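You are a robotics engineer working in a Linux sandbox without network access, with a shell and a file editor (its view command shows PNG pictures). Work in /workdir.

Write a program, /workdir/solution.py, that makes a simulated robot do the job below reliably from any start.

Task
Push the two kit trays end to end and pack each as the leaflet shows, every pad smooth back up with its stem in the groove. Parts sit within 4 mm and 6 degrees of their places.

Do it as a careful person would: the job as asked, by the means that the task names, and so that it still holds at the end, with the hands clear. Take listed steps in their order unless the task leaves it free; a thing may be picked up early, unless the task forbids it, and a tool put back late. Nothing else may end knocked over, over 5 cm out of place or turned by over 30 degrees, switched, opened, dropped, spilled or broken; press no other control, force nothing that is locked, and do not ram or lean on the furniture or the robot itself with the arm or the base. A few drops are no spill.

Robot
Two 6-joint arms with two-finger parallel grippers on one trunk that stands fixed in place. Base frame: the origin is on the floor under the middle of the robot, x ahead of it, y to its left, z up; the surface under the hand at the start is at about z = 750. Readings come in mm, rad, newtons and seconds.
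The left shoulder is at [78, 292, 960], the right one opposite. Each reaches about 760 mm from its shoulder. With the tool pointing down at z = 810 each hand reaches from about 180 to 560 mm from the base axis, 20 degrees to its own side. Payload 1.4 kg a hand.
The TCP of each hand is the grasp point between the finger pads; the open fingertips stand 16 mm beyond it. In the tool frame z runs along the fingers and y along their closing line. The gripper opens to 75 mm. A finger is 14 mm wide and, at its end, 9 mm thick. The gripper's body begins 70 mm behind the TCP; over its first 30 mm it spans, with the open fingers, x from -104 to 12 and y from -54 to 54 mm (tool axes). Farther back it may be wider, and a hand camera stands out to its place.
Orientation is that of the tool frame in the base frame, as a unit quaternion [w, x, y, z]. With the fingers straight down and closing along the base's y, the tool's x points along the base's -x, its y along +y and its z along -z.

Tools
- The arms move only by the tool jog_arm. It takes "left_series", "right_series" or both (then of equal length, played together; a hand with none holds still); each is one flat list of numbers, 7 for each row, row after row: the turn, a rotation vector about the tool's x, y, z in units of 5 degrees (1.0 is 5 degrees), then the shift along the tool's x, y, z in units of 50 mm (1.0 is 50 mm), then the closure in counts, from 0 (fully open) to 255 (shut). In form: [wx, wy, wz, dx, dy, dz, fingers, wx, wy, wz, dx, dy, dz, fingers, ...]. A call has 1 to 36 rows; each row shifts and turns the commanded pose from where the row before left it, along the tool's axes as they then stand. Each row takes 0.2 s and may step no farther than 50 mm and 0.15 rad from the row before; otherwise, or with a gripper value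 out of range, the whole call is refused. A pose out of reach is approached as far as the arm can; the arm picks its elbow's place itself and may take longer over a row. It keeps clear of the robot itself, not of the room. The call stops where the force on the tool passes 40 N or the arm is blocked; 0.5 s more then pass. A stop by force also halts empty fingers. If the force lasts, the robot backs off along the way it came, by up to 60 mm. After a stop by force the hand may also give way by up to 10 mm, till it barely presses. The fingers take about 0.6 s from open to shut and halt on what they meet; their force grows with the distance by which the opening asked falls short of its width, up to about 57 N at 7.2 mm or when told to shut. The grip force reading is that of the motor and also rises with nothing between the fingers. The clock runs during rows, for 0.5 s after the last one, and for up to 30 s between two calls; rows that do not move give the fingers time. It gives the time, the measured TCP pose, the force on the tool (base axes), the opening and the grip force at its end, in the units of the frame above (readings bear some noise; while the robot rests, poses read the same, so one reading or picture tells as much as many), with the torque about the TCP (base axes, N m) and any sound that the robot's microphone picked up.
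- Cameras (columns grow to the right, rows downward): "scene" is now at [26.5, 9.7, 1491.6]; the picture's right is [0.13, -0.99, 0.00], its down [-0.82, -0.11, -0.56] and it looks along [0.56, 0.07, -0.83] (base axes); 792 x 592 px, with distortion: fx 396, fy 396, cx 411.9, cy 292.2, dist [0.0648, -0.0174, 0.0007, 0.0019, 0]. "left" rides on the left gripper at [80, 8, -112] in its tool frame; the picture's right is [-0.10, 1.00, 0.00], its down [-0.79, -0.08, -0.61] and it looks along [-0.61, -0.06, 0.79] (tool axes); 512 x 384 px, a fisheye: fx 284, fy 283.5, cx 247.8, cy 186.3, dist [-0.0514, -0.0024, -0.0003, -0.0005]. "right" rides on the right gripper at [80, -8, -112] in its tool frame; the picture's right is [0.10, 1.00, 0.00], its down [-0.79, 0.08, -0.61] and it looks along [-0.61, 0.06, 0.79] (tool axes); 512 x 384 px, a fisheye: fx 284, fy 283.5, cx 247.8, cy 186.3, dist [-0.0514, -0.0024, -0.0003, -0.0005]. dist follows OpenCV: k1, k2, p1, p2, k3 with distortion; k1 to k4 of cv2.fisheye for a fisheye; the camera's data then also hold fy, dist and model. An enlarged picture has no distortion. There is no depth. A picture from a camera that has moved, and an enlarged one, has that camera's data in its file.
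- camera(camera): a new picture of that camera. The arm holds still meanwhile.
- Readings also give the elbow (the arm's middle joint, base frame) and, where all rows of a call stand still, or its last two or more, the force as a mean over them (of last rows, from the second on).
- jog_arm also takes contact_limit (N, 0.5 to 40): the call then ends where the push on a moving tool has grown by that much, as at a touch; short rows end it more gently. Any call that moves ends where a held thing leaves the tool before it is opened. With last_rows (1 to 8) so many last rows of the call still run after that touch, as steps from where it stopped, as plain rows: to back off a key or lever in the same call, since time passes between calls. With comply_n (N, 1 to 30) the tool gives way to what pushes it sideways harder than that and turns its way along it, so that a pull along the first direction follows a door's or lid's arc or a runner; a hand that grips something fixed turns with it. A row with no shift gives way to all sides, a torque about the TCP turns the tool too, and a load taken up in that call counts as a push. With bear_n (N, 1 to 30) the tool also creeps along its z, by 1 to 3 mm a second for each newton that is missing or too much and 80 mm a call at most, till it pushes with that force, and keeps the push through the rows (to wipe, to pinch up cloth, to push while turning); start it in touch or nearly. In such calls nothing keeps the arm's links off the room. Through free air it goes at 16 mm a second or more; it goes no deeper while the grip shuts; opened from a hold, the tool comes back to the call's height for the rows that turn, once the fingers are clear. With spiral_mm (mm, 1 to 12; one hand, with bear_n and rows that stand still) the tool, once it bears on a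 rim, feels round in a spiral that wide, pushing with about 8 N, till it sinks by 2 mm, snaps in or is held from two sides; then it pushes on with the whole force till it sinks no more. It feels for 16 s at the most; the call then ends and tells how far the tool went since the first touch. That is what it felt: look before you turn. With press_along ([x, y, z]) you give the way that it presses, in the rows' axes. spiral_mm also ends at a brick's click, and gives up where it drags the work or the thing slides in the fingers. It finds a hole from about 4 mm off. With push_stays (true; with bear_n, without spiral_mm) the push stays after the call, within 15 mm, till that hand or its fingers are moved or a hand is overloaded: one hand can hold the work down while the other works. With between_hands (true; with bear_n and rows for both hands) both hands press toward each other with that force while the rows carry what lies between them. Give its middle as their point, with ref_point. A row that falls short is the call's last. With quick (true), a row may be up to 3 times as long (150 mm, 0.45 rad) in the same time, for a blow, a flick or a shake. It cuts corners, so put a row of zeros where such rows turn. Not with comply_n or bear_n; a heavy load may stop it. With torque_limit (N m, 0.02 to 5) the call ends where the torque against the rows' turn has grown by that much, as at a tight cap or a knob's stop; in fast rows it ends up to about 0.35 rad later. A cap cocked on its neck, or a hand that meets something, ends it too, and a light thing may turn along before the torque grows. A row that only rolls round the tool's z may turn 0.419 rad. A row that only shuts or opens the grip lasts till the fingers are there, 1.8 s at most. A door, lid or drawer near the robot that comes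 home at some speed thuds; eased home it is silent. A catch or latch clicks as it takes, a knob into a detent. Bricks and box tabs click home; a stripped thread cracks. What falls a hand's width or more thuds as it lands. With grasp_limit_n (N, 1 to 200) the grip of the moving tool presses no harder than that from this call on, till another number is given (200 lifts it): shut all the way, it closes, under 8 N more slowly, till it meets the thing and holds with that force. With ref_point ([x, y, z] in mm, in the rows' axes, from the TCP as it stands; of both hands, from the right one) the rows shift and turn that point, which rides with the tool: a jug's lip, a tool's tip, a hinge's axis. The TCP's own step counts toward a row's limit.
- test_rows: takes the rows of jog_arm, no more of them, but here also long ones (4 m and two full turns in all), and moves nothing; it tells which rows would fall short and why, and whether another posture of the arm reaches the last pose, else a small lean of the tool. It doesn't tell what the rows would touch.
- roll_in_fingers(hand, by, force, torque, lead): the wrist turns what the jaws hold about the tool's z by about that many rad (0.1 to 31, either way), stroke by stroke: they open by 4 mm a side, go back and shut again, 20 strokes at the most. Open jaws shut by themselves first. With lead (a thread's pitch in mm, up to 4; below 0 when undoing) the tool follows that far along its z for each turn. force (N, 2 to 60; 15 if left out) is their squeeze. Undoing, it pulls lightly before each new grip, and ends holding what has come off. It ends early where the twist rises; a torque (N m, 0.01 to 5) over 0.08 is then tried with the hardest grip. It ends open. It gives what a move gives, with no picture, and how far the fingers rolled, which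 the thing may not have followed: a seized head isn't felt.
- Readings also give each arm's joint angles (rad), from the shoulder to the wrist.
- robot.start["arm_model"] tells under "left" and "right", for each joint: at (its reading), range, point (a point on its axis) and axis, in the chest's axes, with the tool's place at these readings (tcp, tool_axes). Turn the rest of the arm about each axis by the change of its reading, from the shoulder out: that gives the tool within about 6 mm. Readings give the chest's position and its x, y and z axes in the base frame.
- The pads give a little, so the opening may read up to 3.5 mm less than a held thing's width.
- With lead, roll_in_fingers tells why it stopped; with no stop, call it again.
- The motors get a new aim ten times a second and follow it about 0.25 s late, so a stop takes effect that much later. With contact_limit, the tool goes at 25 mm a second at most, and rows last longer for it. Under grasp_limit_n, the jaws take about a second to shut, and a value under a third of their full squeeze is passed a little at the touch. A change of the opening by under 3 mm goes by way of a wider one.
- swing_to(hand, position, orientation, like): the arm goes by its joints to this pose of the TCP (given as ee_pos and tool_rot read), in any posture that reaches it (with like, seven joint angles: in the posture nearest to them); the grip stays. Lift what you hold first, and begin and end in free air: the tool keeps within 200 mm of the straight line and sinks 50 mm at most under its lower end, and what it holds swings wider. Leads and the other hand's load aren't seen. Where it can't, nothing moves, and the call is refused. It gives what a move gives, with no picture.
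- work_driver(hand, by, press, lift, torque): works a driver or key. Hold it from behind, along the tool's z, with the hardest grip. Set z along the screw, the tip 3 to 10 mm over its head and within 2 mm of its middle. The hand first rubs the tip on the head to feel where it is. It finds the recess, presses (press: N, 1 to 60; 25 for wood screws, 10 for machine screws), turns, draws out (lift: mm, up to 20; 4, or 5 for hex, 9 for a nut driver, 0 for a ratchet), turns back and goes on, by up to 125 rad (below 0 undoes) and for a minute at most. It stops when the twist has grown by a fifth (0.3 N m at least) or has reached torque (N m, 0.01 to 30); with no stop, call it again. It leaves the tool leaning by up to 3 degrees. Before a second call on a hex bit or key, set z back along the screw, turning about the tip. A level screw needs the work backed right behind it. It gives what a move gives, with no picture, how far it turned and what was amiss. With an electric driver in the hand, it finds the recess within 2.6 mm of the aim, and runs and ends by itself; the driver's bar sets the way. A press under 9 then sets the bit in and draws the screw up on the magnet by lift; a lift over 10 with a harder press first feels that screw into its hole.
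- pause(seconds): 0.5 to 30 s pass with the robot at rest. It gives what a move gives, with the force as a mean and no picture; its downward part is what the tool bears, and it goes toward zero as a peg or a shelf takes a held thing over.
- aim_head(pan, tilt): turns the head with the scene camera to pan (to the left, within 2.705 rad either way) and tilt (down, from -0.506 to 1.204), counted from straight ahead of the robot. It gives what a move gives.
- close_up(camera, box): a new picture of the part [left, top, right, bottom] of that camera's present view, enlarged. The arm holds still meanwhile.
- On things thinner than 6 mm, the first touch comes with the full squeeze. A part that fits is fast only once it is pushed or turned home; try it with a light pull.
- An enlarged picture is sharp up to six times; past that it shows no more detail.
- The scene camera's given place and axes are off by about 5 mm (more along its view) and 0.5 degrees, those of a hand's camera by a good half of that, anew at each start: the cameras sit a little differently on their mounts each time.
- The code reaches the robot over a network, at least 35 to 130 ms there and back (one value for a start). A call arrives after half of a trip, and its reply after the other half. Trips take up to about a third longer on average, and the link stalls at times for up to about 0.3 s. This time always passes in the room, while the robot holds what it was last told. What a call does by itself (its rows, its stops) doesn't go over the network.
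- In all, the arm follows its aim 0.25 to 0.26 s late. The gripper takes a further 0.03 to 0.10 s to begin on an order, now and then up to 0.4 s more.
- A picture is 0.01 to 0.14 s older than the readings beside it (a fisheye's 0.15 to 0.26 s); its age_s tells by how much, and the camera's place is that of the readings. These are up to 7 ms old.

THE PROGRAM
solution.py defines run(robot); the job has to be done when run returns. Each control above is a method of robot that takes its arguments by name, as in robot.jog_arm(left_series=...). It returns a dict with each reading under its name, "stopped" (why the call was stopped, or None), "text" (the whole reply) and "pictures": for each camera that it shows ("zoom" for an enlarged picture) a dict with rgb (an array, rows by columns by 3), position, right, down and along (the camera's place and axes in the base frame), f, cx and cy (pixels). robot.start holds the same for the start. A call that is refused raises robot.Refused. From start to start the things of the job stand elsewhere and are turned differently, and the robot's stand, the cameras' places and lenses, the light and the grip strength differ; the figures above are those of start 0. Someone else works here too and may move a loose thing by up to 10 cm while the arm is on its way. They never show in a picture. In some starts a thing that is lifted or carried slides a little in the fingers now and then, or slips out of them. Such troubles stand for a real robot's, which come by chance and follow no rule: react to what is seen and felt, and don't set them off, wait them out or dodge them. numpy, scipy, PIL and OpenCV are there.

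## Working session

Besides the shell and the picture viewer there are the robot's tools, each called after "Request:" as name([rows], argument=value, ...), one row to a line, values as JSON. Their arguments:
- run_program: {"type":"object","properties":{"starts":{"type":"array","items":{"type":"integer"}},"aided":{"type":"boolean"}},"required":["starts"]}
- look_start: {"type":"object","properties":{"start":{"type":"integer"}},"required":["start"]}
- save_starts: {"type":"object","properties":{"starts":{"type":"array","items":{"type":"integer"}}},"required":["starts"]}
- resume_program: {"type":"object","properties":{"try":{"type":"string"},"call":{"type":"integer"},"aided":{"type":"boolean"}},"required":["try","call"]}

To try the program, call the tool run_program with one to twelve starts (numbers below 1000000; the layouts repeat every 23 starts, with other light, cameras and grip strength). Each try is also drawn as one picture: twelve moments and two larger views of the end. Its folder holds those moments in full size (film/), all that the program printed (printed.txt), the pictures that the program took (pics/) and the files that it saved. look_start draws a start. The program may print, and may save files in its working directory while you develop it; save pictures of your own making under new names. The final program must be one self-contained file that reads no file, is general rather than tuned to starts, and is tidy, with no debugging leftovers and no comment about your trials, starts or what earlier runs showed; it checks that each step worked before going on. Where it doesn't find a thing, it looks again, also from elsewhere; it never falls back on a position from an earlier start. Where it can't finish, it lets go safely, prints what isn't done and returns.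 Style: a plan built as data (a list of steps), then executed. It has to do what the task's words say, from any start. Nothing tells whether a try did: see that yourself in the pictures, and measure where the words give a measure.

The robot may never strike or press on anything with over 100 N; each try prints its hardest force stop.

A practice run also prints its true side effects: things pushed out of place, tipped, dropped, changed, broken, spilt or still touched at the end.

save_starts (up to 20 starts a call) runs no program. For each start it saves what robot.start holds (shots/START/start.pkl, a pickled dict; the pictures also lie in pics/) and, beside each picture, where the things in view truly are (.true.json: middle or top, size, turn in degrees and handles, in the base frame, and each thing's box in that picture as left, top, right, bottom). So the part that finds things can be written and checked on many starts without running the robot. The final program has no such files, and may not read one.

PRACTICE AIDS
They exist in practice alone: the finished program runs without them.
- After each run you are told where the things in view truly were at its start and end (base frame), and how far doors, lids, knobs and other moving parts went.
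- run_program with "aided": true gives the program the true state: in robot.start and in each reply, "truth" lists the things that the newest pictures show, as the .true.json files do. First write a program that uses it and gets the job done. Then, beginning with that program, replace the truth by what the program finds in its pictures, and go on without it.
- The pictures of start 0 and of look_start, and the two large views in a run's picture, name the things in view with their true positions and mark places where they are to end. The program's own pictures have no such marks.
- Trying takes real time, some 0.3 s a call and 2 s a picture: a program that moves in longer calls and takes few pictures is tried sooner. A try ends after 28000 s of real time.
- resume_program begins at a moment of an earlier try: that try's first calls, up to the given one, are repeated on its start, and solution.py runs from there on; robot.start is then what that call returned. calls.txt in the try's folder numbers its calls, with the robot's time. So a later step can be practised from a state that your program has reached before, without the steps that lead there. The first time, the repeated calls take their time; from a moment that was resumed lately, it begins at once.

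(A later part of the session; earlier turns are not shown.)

Request:
resume_program(try="063_start9", call=363, aided=true)

```text
start 9: the program ran to its end; ended at 988 s after 487 calls; force stops 0; side effects: none; picture: runs/065_start9/film.png
truly, at the start (base frame, mm): kit post middle [568.0, 199.0, 804.0], turned 0.0 degrees; kit link arm middle [319.0, -352.0, 764.0], turned -84.0 degrees; kit charging pad middle [379.0, 477.0, 788.0], turned -82.0 degrees; kit screw pouch middle [524.0, -338.0, 771.0], turned -86.0 degrees; kit cable bundle middle [417.0, -345.0, 764.0], turned -88.0 degrees; kit tray middle [371.0, -44.0, 801.0], turned -105.0 degrees; kit post middle [568.0, -46.0, 804.0], turned 0.0 degrees; kit link arm middle [367.0, -348.0, 764.0], turned -87.0 degrees; kit charging pad middle [524.0, 490.0, 788.0], turned -87.0 degrees; kit screw pouch middle [574.0, -335.0, 771.0], turned -86.0 degrees; kit cable bundle middle [473.0, -342.0, 764.0], turned -85.0 degrees; kit tray middle [388.0, 230.0, 801.0], turned -90.0 degrees; small parts board middle [439.0, -344.0, 759.0], turned -86.0 degrees; pad rest middle [452.0, 483.0, 767.0], turned -85.0 degrees; post rest middle [558.0, 75.0, 775.0], turned -90.0 degrees; leaflet middle [715.0, 80.0, 1017.0], turned -90.0 degrees
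truly, at the end (base frame, mm): kit post middle [389.0, 155.0, 805.0], turned 0.0 degrees; kit link arm middle [435.0, -125.0, 832.0], turned -90.0 degrees; kit charging pad middle [392.0, 128.0, 849.0], turned -90.0 degrees; kit screw pouch middle [362.0, 78.0, 834.0], turned 0.0 degrees; kit cable bundle middle [417.0, -345.0, 764.0], turned -88.0 degrees; kit tray middle [391.0, -85.0, 801.0], turned -90.0 degrees; kit post middle [390.0, -86.0, 805.0], turned 2.0 degrees; kit link arm middle [432.0, 114.0, 832.0], turned -90.0 degrees; kit charging pad middle [395.0, -114.0, 849.0], turned -91.0 degrees; kit screw pouch middle [366.0, -160.0, 834.0], turned 0.0 degrees; kit cable bundle middle [473.0, -342.0, 764.0], turned -85.0 degrees; kit tray middle [388.0, 155.0, 801.0], turned -90.0 degrees; pad rest middle [452.0, 483.0, 767.0], turned -85.0 degrees; small parts board middle [439.0, -344.0, 759.0], turned -86.0 degrees
start 22 1,-2,-0p23 0,1 e95
1 9 -5 | 0,1,2p11 h-2.3,0.8 tip103.7 o-4.2,0.4,-0.0 1,1,-0p24 1,1,-0p24 g22 0,1 e95
1 9 -5 | 1,-1,2p11 h-1.1,1.8 tip103.0 o-1.2,-0.1,0.2 2,-1,-0p21 2,-1,-0p23 g22 0,1 e95
1 9 -7 1 | 0,-1,2p11 h-1.9,0.8 tip103.4 o-1.9,0.1,-0.3 1,-1,0p16 1,-1,-0p18 g18 0,1 e95
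1 9 -7 1 | 0,-0,2p11 h-1.7,2.1 tip103.7 o-5.8,-0.1,-0.0 1,-0,0p15 1,-0,0p15 g14 0,1 e95
1 9 -5 2 | 0,-1,2p13 h-1.7,1.2 tip103.3 o-1.6,0.1,-0.1 1,-1,-0p24 1,-1,-0p24 g24 0,0 e95
1 9 -5 2 | 0,-1,2p11 h-1.9,1.2 tip103.7 o-7.1,1.0,0.6 0,-1,0p15 0,-1,0p15 g14 0,0 e95
4 9 1 | 0,-1,2p12 h-1.3,1.2 tip103.9 o-0.9,0.4,0.2 0,-1,-2p33 0,-1,-2p33 g33 0,0 e95
4 9 1 | 1,-2,2p11 h-1.3,0.2 tip104.5 o0.6,-0.5,0.6 1,-2,-0p24 1,-2,-0p24 g24 0,0 e95
4 9 -8 | 0,-2,2p10 h-1.3,0.8 tip103.9 o-9.2,-0.2,0.4 1,-1,-0p27 1,-2,-0p29 g27 0,0 e95
4 9 -8 | 0,-0,2p11 h-2.0,0.9 tip104.6 o-4.7,-0.6,-0.1 1,-0,-0p21 1,-0,-0p21 g22 1,0 e95
start 26 1,-1,-0p27 -2,0 e95
1 9 -5 | -0,1,2p12 h-1.1,0.5 tip104.3 o-6.8,-0.8,-1.0 -0,1,0p15 -0,1,0p16 g15 -2,0 e95
1 9 -5 | -0,1,0p15 h-1.3,0.2 tip103.5 o-4.9,-0.3,-0.2 -0,1,0p15 -0,1,0p16 g16 -2,0 e95
1 9 -7 1 | -1,0,2p11 h-2.4,-0.0 tip104.1 o-6.5,-0.9,-0.8 1,0,-0p26 1,0,-0p27 g26 -1,0 e95
1 9 -7 1 | -0,1,2p12 h-1.4,0.3 tip104.4 o-8.9,-1.3,-1.1 1,1,-0p27 1,1,-0p30 g32 -1,0 e95
1 9 -5 2 | -0,0,2p11 h-1.6,-0.0 tip102.4 o-2.6,1.7,-0.2 1,0,-0p24 -0,0,-0p26 g25 -2,0 e95
1 9 -5 2 | -1,2,0p12 h-1.1,0.7 tip102.9 o-3.9,-0.3,0.3 -0,2,0p16 -0,2,-0p19 g18 -2,-1 e95
4 9 1 | 1,1,2p12 h-1.2,-0.1 tip103.1 o-1.5,-0.5,-0.2 2,1,-0p27 2,1,-0p27 g26 -1,-1 e95
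4 9 1 | 0,-0,2p10 h-0.4,1.5 tip103.9 o-1.8,-0.6,-0.5 1,-0,0p14 1,-0,0p14 g12 -1,-1 e95
4 9 -8 | 0,-0,2p13 h-0.8,0.7 tip103.3 o-7.8,-1.3,-0.0 1,-0,-0p30 1,-0,-2p34 g35 -2,-1 e95
4 9 -8 | 1,1,2p11 h-1.4,0.7 tip102.9 o-3.2,1.4,-0.3 2,2,-0p23 2,2,-0p24 g23 -1,-1 e95
```

```bash
cd /workdir; wc -l src/*; ls dev | tr '\n' ' '; cat src/70_parts.py
```

```text
  191 src/10_geometry.py
  124 src/20_shapes.py
  379 src/30_vision.py
  226 src/40_arm.py
  106 src/50_sight.py
  101 src/55_bench.py
  193 src/60_trays.py
  225 src/70_parts.py
   92 src/80_pouches.py
   84 src/90_plan.py
 1721 total
S.py acc.py base.py build.py bundle.py bundle2.py c_ori.py cab4.pkl cal8.pkl cal8.py cam.py cloud.npy debug.py ed.py eyes.pkl eyes2.pkl f_cab.py f_cab2.py f_cab3.py f_cab4.py f_fing.py f_fing2.py f_fing3.py f_link.py f_link2.py f_post.py fing.pkl fit0.py fit1.py fuse.py go.sh hist.py hy.py kerr.py kin.py lay.py leaf.py leaf2.py leaf3.py leaf4.py leaf5.py leaf6.py lg.sh lib0.py m_why.py m_why2.py mock.py mvs.py ori.pkl p_cem.py p_fit.py padrel.pkl ph.py ph2.py places.py planviews.py post.pkl pt.sh pv2.py pv3.py pvw.py px.sh reach.py reach2.py reach3.py reach4.py rel.py shp.py slices.py st.sh sum.py t1.pkl t1.py t2.py t3.py t4.py t_fric.py t_load.py t_search.py topcmp.py tours.txt trk.py tv.py v15.pkl views0.pkl views1.pkl x_body.py x_cab.py x_cfg.py x_fric.py x_lash.py x_open.py x_pouch.py x_pouch2.py x_pouch3.py x_pre.py x_probe.py x_probe2.py x_probe3.py x_push.py x_survey.py x_tamp.py 
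# ---------------------------------------------------------------- packing the parts
# seat: a part's place in its tray; play: how it may lie there; stops: the offsets from there through which it is brought in free air;
# touches: those that follow, where it may bear on the tray, the last being as near as the fingers get;
# slack: how far short of that it may be let go; checks: how often its place along the tray is checked there;
# nudges: shifts to try if it sticks; rest: where on a tray it can lie for a new grip; holds: the ways to hold
# it, best first; leans: how far the hand may lean sideways as it takes it; width: of what is gripped;
# force: the squeeze; mass: in kg.

def holds(corner, tilts, rolls=(0,)):
    """Poses of the hand with the fingertips' lowest edge at a point of a part."""
    return [pose(corner) @ about("z", roll) @ about("y", -tilt) @ DOWN @ pose((-7, 0, -16)) for tilt in tilts for roll in rolls]


def pouch_seat(pitch):
    """How a pouch lies at a pitch: on the post's shaft, and against the tray's near wall."""
    sin, cos = math.sin(pitch * DEG), math.cos(pitch * DEG)
    x = 33 * cos + 30 * sin - 62.5
    return pose((x, -76.7, 53.3 + (19.1 + (x + 10) * sin) / cos)) @ about("y", -pitch)


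Stop = collections.namedtuple("Stop", "z x y pitch yaw", defaults=(0, 0, 0, 0))
Packing = collections.namedtuple("Packing", "seat play stops touches slack checks nudges rest holds leans width force mass")
ALONG, AROUND = [(0, 0, 0), (-1.2, 0, 0), (1.2, 0, 0)], [(0, 0, 0), (-1, -1.5, 0), (1, 1.5, 0), (-1.5, 1.5, 0)]
POUCH_PITCH = 13
PACKING = {
    "post": Packing(
        seat=pose((-10.2, 2, 53.3)) @ about("y", -2), play=sigmas((1.2, 3, 0.6), (0.4, 5, 0.7)),
        stops=[Stop(100), Stop(68), Stop(34), Stop(10)], touches=[Stop(2)], slack=7, checks=2, nudges=AROUND, rest=None,
        holds=holds((0.5, 44.9, 22), (38, 40, 35, 30)) + holds((-5, 44.9, 25), (38, 40, 42, 44)), leans=[0],
        width=24, force=200, mass=0.37),
    "link": Packing(
        seat=pose((44.7, -40.5, 74)), play=sigmas((1.5, 2, 0.7), (1, 2, 1.5)),
        stops=[Stop(34), Stop(19)], touches=[Stop(11, y=0.6)], slack=5, checks=2,
        nudges=AROUND, rest=pose((-48, -20, 100)),
        holds=holds((0, 0, 9.2), (15, 20, 25, 10, 30, 5, 35, 0, 40, 45, -5), (90, -90)), leans=[0],
        width=17, force=40, mass=0.05),
    "pad": Packing(
        seat=pose((14, -27.8, 95)), play=sigmas((2, 2, 0.7), (1, 1, 2)),
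        stops=[Stop(22, x=-2.5, pitch=6.5), Stop(8, x=-2.5, pitch=6.5)],
        touches=[Stop(5, x=-2.5, pitch=6.5), Stop(5, x=2.5, pitch=6.5), Stop(2.3, x=2, pitch=2.5)], slack=5,
        checks=0, nudges=ALONG, rest=None,
        holds=holds((-62.5, 0, 2.5), (30, 35, 40, 45, 50)) + holds((-65, 0, 2.5), (24, 18)) + holds((-66.5, 0, 2.5), (12, 6)),
        leans=[0], width=8.4, force=200, mass=0.08),
    "pouch": Packing(
        seat=pouch_seat(POUCH_PITCH), play=sigmas(2.5, 4),
        stops=[Stop(z, x=-2, pitch=10) for z in (38, 26, 16)], touches=[Stop(7.3, pitch=3), Stop(5.3, x=-4, pitch=3)],
        slack=5, checks=0, nudges=AROUND, rest=None,
        holds=holds((24, 0, 24.5), (0, 5, -5, 10, 15, 20)), leans=[0, 3, 6, 9, 12, 15, 18], width=6, force=40, mass=0.01),
    "cable": Packing(
        seat=pose((13, 88, 71)) @ about("y", 10.5), play=sigmas((2.5, 3.5, 1), (3, 1.5, 4)),
        stops=[Stop(46, x=1.2), Stop(33, x=1.2)], touches=[Stop(29.5, x=1.2, y=0.3)], slack=5, checks=2,
        nudges=AROUND, rest=pose((14, -27.8, 104.5)),
        holds=holds((-3, 0.5, 3.5), (20, 25, 15, 30, 10, 35, 5, 0)), leans=[0, 4, 8], width=17, force=25, mass=0.02)}
Grip = collections.namedtuple("Grip", "room arm pick hold")
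CARRYING = TABLE + 128


def opening(packing):
    return packing.width + 20


def offset(seat, stop):
    return moved(seat, (stop.x, stop.y, stop.z), (0, stop.pitch * DEG, stop.yaw * DEG))


def room_at(arm, packing, goal, hold):
    """The room that an arm has left as it brings a part to a pose."""
    return min(arm.spare(offset(goal, stop) @ hold) for stop in (packing.stops[0], packing.touches[-1])) - 3


def choose_grip(bench, part, source, goal):
    """The grip that leaves most room at both ends of a part's way; room below 0 means there is none."""
    packing, grips = PACKING[part.kind.name], []
    points = hand_points(opening(packing))
    for arm, (rank, hold) in itertools.product(bench.arms, enumerate(packing.holds)):
        there = room_at(arm, packing, goal, hold)
        corner = pose(carry(hold, (7, 0, 16)))
        outward = np.sign((source[:3, 3] - arm.chain.points[0]) @ source[:3, 1])
        for lean in packing.leans if there > -3 else ():
            pick = corner @ about("x", outward * lean) @ inverse(corner) @ hold
            here = min(arm.spare(raised(source @ pick, height)) for height in (0, 20)) - 3
            if here > -3:
                room = min(there, here, 2 * bench.clearance(carry(source @ pick, points), part))
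                failures = sum(np.allclose(pick, failed, atol=0.1) for failed in part.failed_picks)
                grips.append((min(room, 13) - 2 * rank / len(packing.holds) - 0.9 * lean - 3 * failures,
                              Grip(room, arm, pick, hold)))
    return max(grips, key=lambda each: each[0])[1] if grips else Grip(-1000, None, None, None)


def cross_over(bench, arm, goal, part=None):
    """Bring a hand to a pose by way of a height that clears the trays."""
    def aloft(frame):
        points = carry(inverse(arm.hand) @ bench.place(part), part.shape.bulk) if part else [(0, 0, 20)]
        return arm.within_reach(raised(frame, max(0, CARRYING - carry(frame, points)[:, 2].min())))

    arm.move(aloft(arm.hand), aloft(goal), goal)


def pick_up(bench, part, grip):
    packing, arm, world = PACKING[part.kind.name], bench.use(grip.arm), bench.world

    def over(distance):
        frame = bench.place(part) @ grip.pick @ pose((0, 0, -distance))
        return arm.within_reach(frame) if distance else frame

    arm.closure = 255 * (1 - opening(packing) / 75)
    cross_over(bench, arm, over(95))
    bench.expect(arm, part)
    part.failed_picks.append(grip.pick)
    arm.move(over(32))
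    bench.expect(arm, part)
    arm.settle(over(14), 2)
    arm.settle(over(0))
    arm.open(0, grasp_limit_n=packing.force)
    if abs(arm.gap - packing.width + 1) > 4:
        raise Trouble(f"{part.name} is not properly between the fingers ({arm.gap:.0f} mm)")
    part.failed_picks, part.origin = [], bench.place(part)
    slip = inverse(arm.hand) @ over(0)
    held = arm.hand @ pose((slip[0, 3], 0, slip[2, 3]), (0, to_six(slip)[4], 0)) @ inverse(grip.hold)
    world.put(part, held, sigmas((1.2, 1, 1.2), (1.5, 2.5, 1.5)), arm)
    arm.bear(Load(packing.mass, carry(part.frame, part.shape.middle)))
    arm.move(arm.within_reach(raised(arm.hand, 25)), pace=15)


def line_up(bench, part, tray):
    """See how a part sits in the fingers, and where it is over its tray; tells whether each was seen."""
    arm = part.holder
    if arm.gap < PACKING[part.kind.name].width - 4:
        raise Trouble(f"{part.name} slipped out of the fingers")
    bench.world.loosen(part, sigmas((1, 0.2, 1), (0.3, 2, 0.3)), inverse(part.frame))
    return [any(seen) for seen in zip(bench.sight.look(arm, part, tray), bench.sight.look(None, part, tray))]


def let_go(bench, part, frame, spread):
    """Open the fingers a little, so that a part comes to lie at about a pose, and lift them clear."""
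    arm = part.holder
    bench.world.put(part, frame, spread)
    arm.open(arm.gap + 4.5)
    arm.move(arm.within_reach(raised(arm.hand, 22)), pace=10)


def put_down(bench, part, tray, packing):
    arm, seat, stops, touches = bench.use(part.holder), packing.seat, packing.stops, packing.touches

    def over(stop, nudge=(0, 0, 0)):
        return bench.place(tray) @ pose(nudge) @ offset(seat, stop) @ inverse(bench.place(part)) @ arm.hand

    def lower(nudge):
        for stop in stops:
            if not arm.work_to(over(stop, nudge)):
                return False
        for stop in touches:
            arm.press(over(stop, nudge))
        return (arm.hand - over(touches[-1]))[2, 3] < packing.slack

    cross_over(bench, arm, arm.within_reach(raised(over(stops[0]), 25)), part)
    line_up(bench, part, tray)
    for nudge in packing.nudges:
        arm.settle(over(stops[0], nudge), 2)
        if not line_up(bench, part, tray)[1]:
            raise Trouble(f"{tray.name} is not where it was")
        if lower(nudge):
            break
    else:
        raise Trouble(f"{part.name} does not go down into its place")
    for _ in range(packing.checks):
        line_up(bench, part, tray)
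        miss = difference(over(touches[-1]), arm.hand)
        if abs(miss[1]) < 1.2:
            break
        arm.press(moved(arm.hand, (0, miss[1], 0)), within=0.9)
    let_go(bench, part, bench.place(tray) @ seat, packing.play)
    arm.closure = 0
    arm.move(arm.within_reach(raised(arm.hand, 60)))


def fetch(bench, kind, goal):
    """Take a loose part of a kind, so that it gets to a pose or else to a rest on the way there."""
    packing = PACKING[kind]
    loose = [part for part in bench.things[kind] if part not in bench.packed]
    grips = {part: choose_grip(bench, part, bench.place(part), goal) for part in loose}
    part = max(loose, key=lambda each: min(grips[each].room, 10) - 0.01 * np.linalg.norm((bench.place(each) - goal)[:3, 3]))
    grip = grips[part]
    if grip.room < 0 and packing.rest is not None:
        rests = [bench.place(stand) @ packing.rest for stand in bench.trays]
        firsts = [choose_grip(bench, part, bench.place(part), rest) for rest in rests]
        grip = max((first._replace(room=min(first.room, choose_grip(bench, part, rest, goal).room))
                    for first, rest in zip(firsts, rests)), key=lambda each: each.room)
    if grip.room < 0:
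        raise Trouble(f"there is no grip that takes {part.name} to its tray")
    pick_up(bench, part, grip)
    return part


def pack(bench, kind, index):
    """Put one part of a kind into a tray, with a new grip on the way if need be."""
    def room_to(frame):
        return room_at(part.holder, packing, frame, inverse(bench.place(part)) @ part.holder.hand)

    def room_via(stand):
        rest = bench.place(stand) @ packing.rest
        return min(room_to(rest), choose_grip(bench, part, rest, goal).room)

    packing, tray = PACKING[kind], bench.trays[index]
    if bench.content(tray, kind):
        return
    part = next((part for part in bench.things[kind] if part.holder), None)
    if not part:
        keep_joined(bench)
    goal = bench.place(tray) @ packing.seat
    part = part or fetch(bench, kind, goal)
    if packing.rest is not None and room_to(goal) < -1:
        resting = packing._replace(seat=packing.rest, stops=[Stop(16), Stop(5)], touches=[Stop(1.5)], checks=0)
        put_down(bench, part, max(bench.trays, key=room_via), resting)
        part = fetch(bench, kind, goal)
    arm = part.holder
    try:
        put_down(bench, part, tray, packing)
    finally:
        if not part.holder:
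            bench.packed[part] = tray
    if kind != "pouch":
        bench.sight.look(arm, tray, part)
        bench.sight.look(None, *bench.trays, part)
```

```bash
cd /workdir; cat src/40_arm.py src/90_plan.py
```

```text
# ---------------------------------------------------------------- moving

DOWN = about("y", 180)


class Trouble(Exception):
    """A step did not work."""


def between(start, end, share):
    step = difference(end, start) * share
    return moved(start, step[:3], step[3:])


def raised(frame, height):
    return moved(frame, (0, 0, height))


class Friction:
    """How far each joint's command has to lead it: a bias, and a band that turns with its way."""

    USUAL = np.c_[np.zeros(6), np.array([3.7, 11, 7, 3, 7, 5.5]) * 1e-3]

    def __init__(self):
        self.mean = self.USUAL.copy()
        self.cov = np.tile(np.diag([5e-3, 1e-3]) ** 2, (6, 1, 1))

    def lead(self, way):
        return self.mean[:, 0] + way * self.mean[:, 1]

    def way(self, lead):
        return np.clip((lead - self.mean[:, 0]) / self.mean[:, 1], -1, 1)

    def doubt(self, angle):
        self.cov += np.diag([angle, angle / 8]) ** 2

    def fade(self, travel):
        """What was learnt holds only near the posture where it was learnt."""
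        self.mean += (self.USUAL - self.mean) * (1 - np.exp(-travel / np.array([500, 4000])))
        self.doubt(math.sqrt(1 + travel / 15) * 1e-3)

    def learn(self, way, lead):
        rows = np.c_[np.ones(6), way] * (np.abs(way) == 1)[:, None]
        shared = np.einsum("nij,nj->ni", self.cov, rows)
        gain = shared / ((rows * shared).sum(1) + 2e-3 ** 2)[:, None]
        self.mean += gain * np.clip(lead - self.lead(way), -0.015, 0.015)[:, None]
        self.mean = np.clip(self.mean, (-0.035, 0.001), (0.035, 0.02))
        self.cov -= gain[:, :, None] * shared[:, None]


class Arm:
    """One arm. Its goals are true poses; the world's error model turns them into commands."""

    SOFTNESS = 1 / np.array([80, 80, 80, 12, 10, 10])

    def __init__(self, robot, world, side):
        self.robot, self.world, self.side = robot, world, side
        self.chain, self.friction = Chain(robot.start, side), Friction()
        self.load, self.closure, self.parked = NO_LOAD, 0.0, False
        self.fingers = Thing(side + " hand", None)
        self.read(robot.start)
        self.command = self.reading
        self.mount = inverse(self.reading) @ View(robot.start["pictures"][side]).given
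        world.add_arm(self)

    def read(self, reply):
        self.reading = quaternion_pose(reply[self.side + "_ee_pos"], reply[self.side + "_tool_rot"])
        self.angles = np.array(reply[self.side + "_joint angles"])[Chain.JOINTS]
        self.gap, self.force = reply[self.side + "_finger_gap"], np.array(reply[self.side + "_force"])
        self.fingers.shape = hand_shape(round(self.gap))

    @property
    def hand(self):
        return self.world.hand(self)

    def limbs(self):
        """Shapes and poses of the upper arm, the forearm and the hand's camera."""
        _, points, axes = self.chain.links(self.angles)
        along = [(points[i + 1] - points[i]) / np.linalg.norm(points[i + 1] - points[i]) for i in (1, 2)]
        return [(LIMB, frame_of([np.cross(axes[1], z), axes[1], z], point))
                for z, point in zip(along, points[1:])] + [(CAMERA, self.hand)]

    def aim(self, goal):
        """The reading that the hand gives when it truly is at a pose."""
        reading = goal
        for _ in range(3):
            reading = inverse(self.world.warp(self, self.chain.posture(reading)[0])) @ goal
        return reading

    def spare(self, goal):
        """The room (mm) that the arm has left at a pose; below 0 it can't get there."""
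        reading = self.aim(goal)
        return min(self.chain.posture(reading)[1], self.chain.from_body(reading))

    def within_reach(self, goal):
        """The nearest pose that the arm gets to."""
        reading = self.aim(goal)
        return self.chain.within_reach(reading) @ inverse(reading) @ goal

    def bear(self, load):
        """From now on the hand carries this load."""
        self.friction.doubt(0.01 * abs(load.mass - self.load.mass))
        self.load = load

    def droop(self, reading):
        """How far the load bends each joint."""
        return self.SOFTNESS * self.chain.weight(self.chain.posture(reading)[0], self.load, own=False)

    def lead(self):
        """How far each joint's command leads it, beyond what the load takes."""
        step = difference(self.command, self.reading)
        return np.linalg.solve(self.chain.jacobian(self.reading), step) + self.droop(self.reading)

    def send(self, commands, **options):
        """Play commanded poses, one a row."""
        rows = []
        for command in commands + commands[-1:]:
            step, self.command = to_six(inverse(self.command) @ command), command
            rows.append([*step[3:] / (5 * DEG), *step[:3] / 50, self.closure])
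        for first in range(0, len(rows), 36):
            series = [float(number) for row in rows[first:first + 36] for number in row]
            try:
                reply = self.robot.jog_arm(**{self.side + "_series": series}, **options)
            except self.robot.Refused as refusal:
                self.command = self.reading
                raise Trouble(f"a move of the {self.side} arm was refused ({refusal})") from refusal
            self.read(reply)
            short = any("out of reach" in key for key in reply) and first + 36 >= len(rows) and self.trails()
            if reply["stopped"] or short:
                self.command = self.reading
                raise Trouble(f"the {self.side} arm was stopped ({reply['stopped'] or 'out of reach'})")

    def trails(self):
        """Whether the hand is farther from its command than soft joints explain."""
        return np.abs(difference(self.command, self.reading) / sigmas(30, 12)).max() > 1

    def route(self, goals, pace):
        """Readings, a row apart, on straight lines through the goals; the wrist turns as its joints allow."""
        path = [self.reading]
        for end in map(self.aim, goals):
            start = path[-1]
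            first, last = self.chain.posture(start)[0], self.chain.posture(end)[0]
            for share in np.arange(1, 8) / 8 if np.abs(last - first).max() > 0.4 else ():
                via = self.chain.forward(first + share * (last - first))
                via[:3, 3] = between(start, end, share)[:3, 3]
                path.append(self.chain.within_reach(via))
            path.append(end)
        steps = [difference(end, start) for start, end in zip(path, path[1:])]
        marks = np.cumsum([0] + [max(np.linalg.norm(step[:3]), 400 * np.linalg.norm(step[3:]), 1e-6) for step in steps])
        count = math.ceil(1.5 * marks[-1] / pace)
        shares = np.arange(1, count + 1) / count
        places = np.interp(marks[-1] * shares ** 2 * (3 - 2 * shares), marks, np.arange(len(path)))
        return [between(path[int(at)], path[int(at) + 1], at % 1) for at in places if at < len(steps)] + path[-1:]

    def move(self, *goals, pace=36.0, free=True):
        """Go through true poses, at most pace mm a row; free tells that the hand ends touching nothing."""
        if self.spare(goals[-1]) < 0:
            raise Trouble(f"the {self.side} arm can't reach there")
        way, commands, before = self.friction.way(self.lead()), [], self.reading
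        step = difference(self.aim(goals[-1]), before)
        travel = np.linalg.norm(step[:3]) + 200 * np.linalg.norm(step[3:])
        self.friction.fade(travel)
        for reading in self.route(goals, pace):
            jacobian = self.chain.jacobian(reading)
            way = np.clip(way + np.linalg.solve(jacobian, difference(reading, before)) / 1.5e-3, -1, 1)
            lead, before = jacobian @ (self.friction.lead(way) - self.droop(reading)), reading
            commands += self.bridge(commands[-1] if commands else self.command, moved(reading, lead[:3], lead[3:]))
        self.parked = False
        self.world.fade(self, travel)
        self.send(commands)
        if free:
            self.friction.learn(way, self.lead())

    @staticmethod
    def bridge(start, end):
        """The rows that lead from one command to the next."""
        step = difference(end, start)
        count = int(max(np.linalg.norm(step[:3]) / 49, np.linalg.norm(step[3:]) / 0.145)) + 1
        return [between(start, end, share) for share in np.arange(1, count + 1) / count]

    def off(self, goal):
        """How far the hand is from a pose, in mm; height counts less, and a degree as 1.2 mm."""
        return np.linalg.norm(difference(goal, self.hand) / sigmas((1, 1, 1.5), 0.85))

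    def work_to(self, goal, within=1.3):
        """Work the soft joints up to a pose; False if something is in the way."""
        friction, misses = copy.deepcopy(self.friction), [self.off(goal)]
        while misses[-1] > within and len(misses) < (10 if min(misses) < 3.9 else 6):
            self.move(goal, pace=15)
            misses.append(self.off(goal))
            within *= 1.12
        if misses[-1] < 3.9:
            return True
        self.friction = friction
        return False

    def settle(self, goal, within=1.3):
        if not self.work_to(goal, within):
            raise Trouble(f"the {self.side} hand did not get to its place")

    def press(self, goal, within=1.5):
        """Work up to a pose that something may block."""
        friction = copy.deepcopy(self.friction)
        for _ in range(3):
            self.move(goal, pace=6)
            if self.off(goal) < within:
                break
        self.friction = friction

    def open(self, gap, **options):
        """Set the fingers to a gap in mm, 0 to shut them; in the same row the arm stops bearing a load."""
        relief = self.chain.jacobian(self.reading) @ self.droop(self.reading)
        self.bear(NO_LOAD)
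        self.closure = 255 * (1 - gap / 75)
        self.send([moved(self.command, relief[:3], relief[3:])], **options)

    def park(self):
        """Get out of the way; a hand that holds something stays over the table."""
        if not self.parked:
            here, outward = self.hand, 1 if self.side == "left" else -1
            aside = flat(200, 560 * outward, 1000, 50 * outward) @ about("y", -15) @ DOWN
            if self.load.mass:
                aside = self.within_reach(moved(here, (400, 430 * outward, 960) - here[:3, 3]))
            self.move(self.within_reach(raised(here, max(0, 960 - here[2, 3]))), aside)
            self.parked = True

# ---------------------------------------------------------------- the plan

# The steps after a vital one depend on it.
Step = collections.namedtuple("Step", "what action arguments vital", defaults=((), True))
BOTH = ((1, "left"), (0, "right"))


def packing_steps(*kinds):
    return [Step(f"pack a {kind} into the {side} tray", pack, (kind, index)) for kind in kinds for index, side in BOTH]


def pouch_steps(verb):
    return [Step(f"{verb} the {side} pouch", straighten_pouch, (index,), vital=False) for index, side in BOTH]


PLAN = [Step("find everything", survey),
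        Step("turn the trays the same way round", turn_trays),
        Step("push the trays end to end", join_trays),
        *packing_steps("post", "link", "pad", "pouch"),
        *pouch_steps("straighten"),
        *packing_steps("cable"),
        Step("check that the trays still stand end to end", check_row, vital=False),
        *pouch_steps("check")]


def recover(bench):
    """After trouble: get the hands clear, and see afresh where things are."""
    for arm in bench.arms:
        part = bench.held(arm)
        if part and arm.gap < PACKING[part.kind.name].width - 4:
            bench.world.drop(part)
            arm.bear(NO_LOAD)
        if not bench.held(arm) and not arm.parked and arm.closure > 254 and arm.gap > 2:
            arm.open(arm.gap + 6)
        arm.park()
    for things in bench.things.values():
        loose = [thing for thing in things if thing not in bench.packed and not thing.holder]
        if loose:
            bench.locate(*loose)
    follow_trays(bench)


def perform(bench, step):
    """Try a step a few times; True if it worked."""
    for attempt in range(5 if step.vital else 2):
        try:
            if attempt:
                recover(bench)
            step.action(bench, *step.arguments)
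            return True
        except Trouble as trouble:
            print(f"{step.what}: {trouble}")
    return False


def put_back(bench, arm):
    """Return a part that is still in the hand to where it was taken."""
    part = bench.held(arm)
    if part:
        bench.use(arm)
        goal = part.origin @ inverse(bench.place(part)) @ arm.hand
        cross_over(bench, arm, arm.within_reach(raised(goal, 25)), part)
        arm.press(arm.within_reach(raised(goal, 1)))
        let_go(bench, part, part.origin, sigmas(3, 5))


def withdraw(bench):
    """Leave both hands empty and clear of the work."""
    for action, arm in itertools.product((put_back, lambda _, each: each.park()), bench.arms):
        try:
            action(bench, arm)
        except Trouble as trouble:
            print("while clearing the hands:", trouble)


def run(robot):
    bench = Bench(robot)
    for number, step in enumerate(PLAN):
        if not perform(bench, step):
            print("not done:", "; ".join(left.what for left in (PLAN[number:] if step.vital else [step])))
            if step.vital:
                break
    withdraw(bench)
```

```bash
cd /workdir; cat src/50_sight.py src/55_bench.py src/80_pouches.py
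```

```text
# ---------------------------------------------------------------- finding things

Kind = collections.namedtuple("Kind", "name shape height spread region headings")
ANY_WAY = np.arange(-90, 90, 5)
KINDS = {kind.name: kind for kind in (
    Kind("tray", TRAY, TABLE, sigmas((20, 20, 0.3), (0.1, 0.1, 4)), ((260, 560), (-400, 320)), ANY_WAY),
    Kind("post", POST, 800.5, sigmas((20, 20, 1), (0.5, 3, 3)), ((480, 660), (-320, 280)), np.arange(-9, 10, 3)),
    Kind("pad", PAD, 784, sigmas((20, 20, 0.5), (0.4, 0.4, 4)), ((280, 640), (180, 560)), np.arange(-45, 46, 5)),
    Kind("link", LINK, 756, sigmas((20, 20, 0.4), (0.5, 1, 4)), ((240, 660), (-620, -260)), ANY_WAY),
    Kind("cable", CABLE, 756, sigmas((20, 20, 0.5), (2, 1, 4)), ((240, 660), (-620, -260)), np.arange(0, 360, 5)),
    Kind("pouch", POUCH, 756, sigmas((20, 20, 0.5), (3, 1, 4)), ((440, 680), (-620, -260)), np.arange(-108, -71, 3)))}


class Sight:
    """Takes pictures and keeps the world's beliefs up to date."""

    def __init__(self, robot, world, arms):
        self.robot, self.world = robot, world
        self.lenses = {arm: View(robot.start["pictures"][arm.side], arm) for arm in arms}
        self.lenses[None] = View(robot.start["pictures"]["scene"])

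    def turn_head(self, pan):
        self.robot.aim_head(pan=pan, tilt=1.0)
        self.lenses[None] = View(self.robot.camera(camera="scene")["pictures"]["scene"])

    def picture(self, arm, points):
        """A picture of these points from an arm's camera, or from the head's; None if they are out of view."""
        lens, camera = self.lenses[arm], arm.side if arm else "scene"
        seen = carry(inverse(self.world.eye(lens)), points)
        pixels = lens.pixels(seen[seen[:, 2] > 10])
        if not len(pixels):
            return None
        pad = max(12.0, (lens.size[0] / 6 - np.ptp(pixels, axis=0).max()) / 2)
        low, high = np.maximum(pixels.min(0) - pad, 0), np.minimum(pixels.max(0) + pad, lens.size - 1)
        if (high - low).min() < 20:
            return None
        if (high - low).max() > (0.4 if arm else 0.8) * lens.size[0]:
            view = View(self.robot.camera(camera=camera)["pictures"][camera], arm)
        else:
            box = [int(edge) for edge in (*low, *high)]
            view = View(self.robot.close_up(camera=camera, box=box)["pictures"]["zoom"], arm)
        if arm:
            arm.reading = view.given @ inverse(arm.mount)
        return view

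    def look(self, arm, *things):
        """Look at things; tells for each whether it is where it was believed to be, or None if hidden."""
        view = self.picture(arm, np.vstack([carry(self.world.place(thing), thing.shape.points) for thing in things]))
        return [view and self.world.observe(view, thing) for thing in things]

    def candidates(self, kind, arm, region, headings, count):
        """Poses, best first, at which something of a kind is seen."""
        world, reach = self.world, np.abs(kind.shape.points[:, :2]).max()
        view = self.picture(arm, block(*(np.add(span, (-reach, reach)) * 0.5 + np.array(span) * 0.5 for span in region),
                                       (TABLE, kind.height + kind.shape.points[:, 2].max())))
        if view is None:
            return []
        eye, found = world.eye(view), []
        others = world.around(view, None)
        for frame, score in search(view, eye, kind.shape, pose((0, 0, kind.height)), region, headings, 2 * count + 5):
            fit = register(view, kind.shape, inverse(eye) @ frame, np.diag(sigmas(3, (1, 1, 3)) ** 2), others)
            if fit.share > kind.shape.share - 0.1 and fit.length > 2 * kind.shape.length - 30:
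                found.append((score + fit.share, frame))
        return [frame for _, frame in sorted(found, key=lambda each: -each[0])]

    def admit(self, thing, frame, arm=None):
        """Check a candidate in a close picture, either way round, and take it on if it holds."""
        world, shape = self.world, thing.shape
        for other in world.things:
            if other.shape is shape and other is not thing and np.linalg.norm((world.place(other) - frame)[:3, 3]) < 20:
                return False
        view = self.picture(arm, carry(frame, shape.points * 1.15))
        if view is None:
            return False
        eye, others, fits = world.eye(view), world.around(view, thing), []
        for turn in (0, 180):
            start = inverse(eye) @ frame @ about("z", turn)
            fit = register(view, shape, start, np.diag(sigmas((4, 4, 2), (1, 1, 3)) ** 2), others)
            fits.append((fit.share + facing(view, shape, fit.pose), turn, fit))
        _, turn, fit = max(fits, key=lambda each: each[0])
        if fit.share < shape.share or fit.length < shape.length:
            return False
        world.put(thing, frame @ about("z", turn), thing.kind.spread)
        world.learn(view, thing, fit)
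        return True

    def find(self, things, arm=None, region=None, headings=None):
        """Search for things of one kind; returns those that were not found."""
        kind, missing = things[0].kind, list(things)
        for thing in things:
            self.world.drop(thing)
        headings = kind.headings if headings is None else headings
        for frame in self.candidates(kind, arm, region or kind.region, headings, len(things)):
            if missing and self.admit(missing[0], frame, arm):
                missing.pop(0)
        return missing


def facing(view, shape, relative):
    """How much better a shape's telltale points show its tone than they would were it turned round."""
    if shape.telltale is None:
        return 0
    here, opposite = (sample(view.tone(shape.tone), view.pixels(carry(relative @ about("z", turn), shape.telltale))[None]).mean()
                      for turn in (0, 180))
    return 3 * (here - opposite) / (abs(here) + abs(opposite) + 10)

# ---------------------------------------------------------------- the bench

class Bench:
    """The robot and the things before it. Trays count from the right."""

    def __init__(self, robot):
        self.world = World()
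        self.right, self.left = self.arms = [Arm(robot, self.world, side) for side in ("right", "left")]
        self.sight = Sight(robot, self.world, self.arms)
        self.things = {name: [Thing(f"{name} {number}", kind.shape, kind) for number in (1, 2)]
                       for name, kind in KINDS.items()}
        self.trays, self.packed, self.row = self.things["tray"], {}, None

    def place(self, thing):
        return self.world.place(thing)

    def held(self, arm):
        """The part that an arm holds, if any."""
        return next((thing for thing in self.world.things if thing.holder is arm and thing.kind), None)

    def content(self, tray, kind):
        """The part of a kind that is packed in a tray, if any."""
        return next((part for part in self.things[kind] if self.packed.get(part) is tray), None)

    def use(self, arm):
        """Clear the way for one arm, or for the head's view alone."""
        for other in self.arms:
            if other is not arm:
                other.park()
        return arm

    def nearer_arm(self, point):
        return self.left if point[1] > 0 else self.right

    def clearance(self, points, ignored):
        """The least distance from points to the things that lie about."""
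        least = 50.0
        for thing in self.world.things:
            if thing is not ignored and not thing.holder:
                local = carry(inverse(self.place(thing)), points)
                local = local[np.linalg.norm(local - thing.shape.middle, axis=1) < 180]
                for planes in thing.shape.blockers if len(local) else ():
                    least = min(least, (local @ planes[:, :3].T + planes[:, 3]).max(1).min())
        return least

    def expect(self, arm, thing):
        """A thing has to be where it is believed to be, as the head or this hand sees it."""
        if not (self.sight.look(arm, thing)[0] or self.sight.look(arm, thing)[0]):
            raise Trouble(f"{thing.name} is not where it was")

    def track(self, arm, thing):
        """Follow a thing that the hand is moving, with whichever camera sees it."""
        if not self.sight.look(None, thing)[0]:
            self.expect(arm, thing)

    def locate(self, *things):
        """Make sure where things of one kind are: look where they were, else search."""
        for attempt in range(2):
            known = [thing for thing in things if thing.frame is not None]
            seen = dict(zip(known, self.sight.look(None, *known))) if known else {}
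            lost = [thing for thing in things if not seen.get(thing)]
            if not lost:
                return
            if all(arm.parked for arm in self.arms):
                break
            self.use(None)
        lost = self.sight.find(lost)
        lost = lost and self.search_by_hand(lost)
        if lost:
            raise Trouble(f"{lost[0].name} was not found")

    def search_by_hand(self, lost):
        """Go over a kind's region with a hand's camera; returns the things that are still missing."""
        (near, far), ys = lost[0].kind.region
        free = [arm for arm in self.arms if not self.held(arm)]
        for x, y in itertools.product(np.arange(near + 70, far + 50, 120), np.arange(ys[0] + 180, ys[1], 360)):
            arm = self.use(min(free, key=lambda each: each is not self.nearer_arm((x, y))))
            arm.closure = 0
            arm.move(arm.within_reach(pose((x, y, TABLE + 225)) @ DOWN))
            lost = self.sight.find(lost, arm, ((x - 75, x + 75), (y - 180, y + 180)))
            if not lost:
                break
        self.use(None)
        return lost


def survey(bench):
    """Find everything, then learn how each arm truly stands from its own camera."""
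    bench.use(None)
    bench.sight.turn_head(0.0)
    for things in bench.things.values():
        bench.locate(*things)
    bench.trays.sort(key=lambda tray: bench.place(tray)[1, 3])
    for arm, tray, outward in zip(bench.arms, bench.trays, (-1, 1)):
        bench.use(arm)
        x, y = bench.place(tray)[:2, 3]
        for roll, tilt in ((0, 10), (50, 10), (0, 40)):
            over = flat(x, y, TABLE + 103, roll * outward) @ about("y", -tilt) @ DOWN @ pose((0, 0, -150))
            arm.move(arm.within_reach(over))
            bench.sight.look(arm, arm.fingers, *sorted(bench.trays, key=lambda other: other is not tray))

# ---------------------------------------------------------------- setting the pouches straight
# A pouch balances on the post's shaft and only friction holds its slant, so a knock tips it towards the wall.

CORNER = np.array([33, 0, 31])


def pinch(pitch, depth=0.0):
    """The hand's pose on a pouch whose far corner it pinches from above."""
    return pose(CORNER - (0, 0, depth)) @ about("y", min(pitch, 30) / 2 + max(pitch - 30, 0)) @ DOWN @ pose((1, 0, -16))


def fit_pouch(views):
    """The pitch and pose in its tray at which a pouch's crest fits some views best, and how well; each
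    view comes with the tray's pose in it."""
    sides = np.array([[(x, ys[side], CREST_HEIGHT) for x, *ys in CREST] for side in (0, 1)])
    shares = np.linspace(0.1, 0.9, 4)[:, None, None, None]
    rim = sides[:, :-1] * (1 - shares) + sides[:, 1:] * shares
    beyond = rim + 0.05 * np.cross((0, 0, 1), np.diff(sides, axis=1)) * np.array([1, -1])[:, None, None]
    spread, random = np.array([14, 0.8, 2.5, 0.6, 2.5 * DEG, 2.5 * DEG]), np.random.default_rng(0)
    tried = np.c_[random.uniform(2, 65, 5000), random.standard_normal((5000, 5)) * spread[1:]]
    for blur in (4, 3, 2, 1.5, 1.2, 1.2):
        frames = np.array([pouch_seat(pitch) @ pose(shift, (lean, 0, yaw)) for pitch, *shift, lean, yaw in tried])
        score = -0.004 * ((tried / spread)[:, 1:] ** 2).sum(1)
        for view, tray in views:
            seen = tray @ frames
            here, there = (view.pixels(points.reshape(-1, 3) @ seen[:, :3, :3].swapaxes(1, 2) + seen[:, None, :3, 3])
                           for points in (rim, beyond))
            normals = (there - here) / np.linalg.norm(there - here, axis=2, keepdims=True)
            match = -(sample(view.slope(POUCH.tone, blur), here) * normals).sum(2)
            score += (match * np.abs(match)).mean(1) / len(views)
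        best = tried[np.argsort(-score)[:30]]
        jitter = random.standard_normal((30, 30, 6)) * spread * 0.05 * blur
        jitter[:, 0] = 0
        tried = (best[:, None] + jitter).reshape(-1, 6)
    pitch, _, y, _, lean, yaw = best[0]
    return pitch, pouch_seat(pitch) @ pose((0, y, 0), (lean, 0, yaw)), score.max()


def gauge_pouch(bench, arm, part, tray):
    """The pitch of a packed pouch, as a hand's camera sees it from the side and from above."""
    arm.closure, views = 255 * (1 - 16 / 75), []
    for aside, height in ((80, 55), (0, 27)):
        cross_over(bench, arm, moved(bench.place(tray) @ pouch_seat(19) @ pinch(19), (0, aside, height)))
        bench.expect(arm, tray)
        view = bench.sight.picture(arm, carry(bench.place(tray) @ pouch_seat(19), block((-40, 40), (-8, 8), (10, 36))))
        views.append((view, bench.world.relative(view, tray)))
    pitch, frame, score = fit_pouch(views)
    if score < 0.2:
        raise Trouble(f"{part.name} is not seen in its place")
    bench.world.put(part, bench.place(tray) @ frame, sigmas(0.7, 1.5))
    return pitch


def reset_pouch(bench, arm, part, tray, now, pitch):
    """Pinch a packed pouch, turn it to a pitch, and set it down on the shaft and against the wall."""
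    def over(x, z, turn):
        frame = pose(carry(pouch_seat(pitch), CORNER) + (x, 0, z)) @ about("y", -turn) @ pose(-CORNER)
        return bench.place(tray) @ frame @ inverse(bench.place(part)) @ arm.hand

    for depth in (3, 4.5):
        arm.settle(raised(bench.place(part) @ pinch(now, depth), 9))
        arm.work_to(bench.place(part) @ pinch(now, depth), 0.7)
        arm.open(0, grasp_limit_n=PACKING["pouch"].force)
        if 3 < arm.gap < 9:
            break
        arm.open(16)
    else:
        arm.move(raised(arm.hand, 22), pace=10)
        return
    bench.world.put(part, bench.place(part), sigmas(0.5, 0.5), arm)
    try:
        arm.move(moved(arm.hand, (1, 0, 3)), over(2, 3 + (now - pitch) / 5, (now + pitch) / 2), pace=4)
        arm.work_to(over(1, 2, pitch), 0.8)
        arm.work_to(over(-1.5, 1.5, pitch), 2)
        arm.press(over(-1.5, -1, pitch + 3))
    except Trouble as trouble:
        print(f"{part.name}: {trouble}")
    let_go(bench, part, bench.place(tray) @ pouch_seat(pitch), sigmas(2, 4))


def straighten_pouch(bench, index):
    """Bring a packed pouch to the leaflet's slant."""
    arm, tray = bench.use(bench.arms[index]), bench.trays[index]
    part, aim = bench.content(tray, "pouch"), POUCH_PITCH - 4.5
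    for attempt in range(6):
        pitch = gauge_pouch(bench, arm, part, tray)
        if abs(pitch - POUCH_PITCH) < 3 + attempt / 3:
            return
        aim -= (pitch - POUCH_PITCH) / 3 if attempt and pitch < 20 else 0
        reset_pouch(bench, arm, part, tray, pitch, aim)
    raise Trouble(f"{part.name} does not keep its slant")
```

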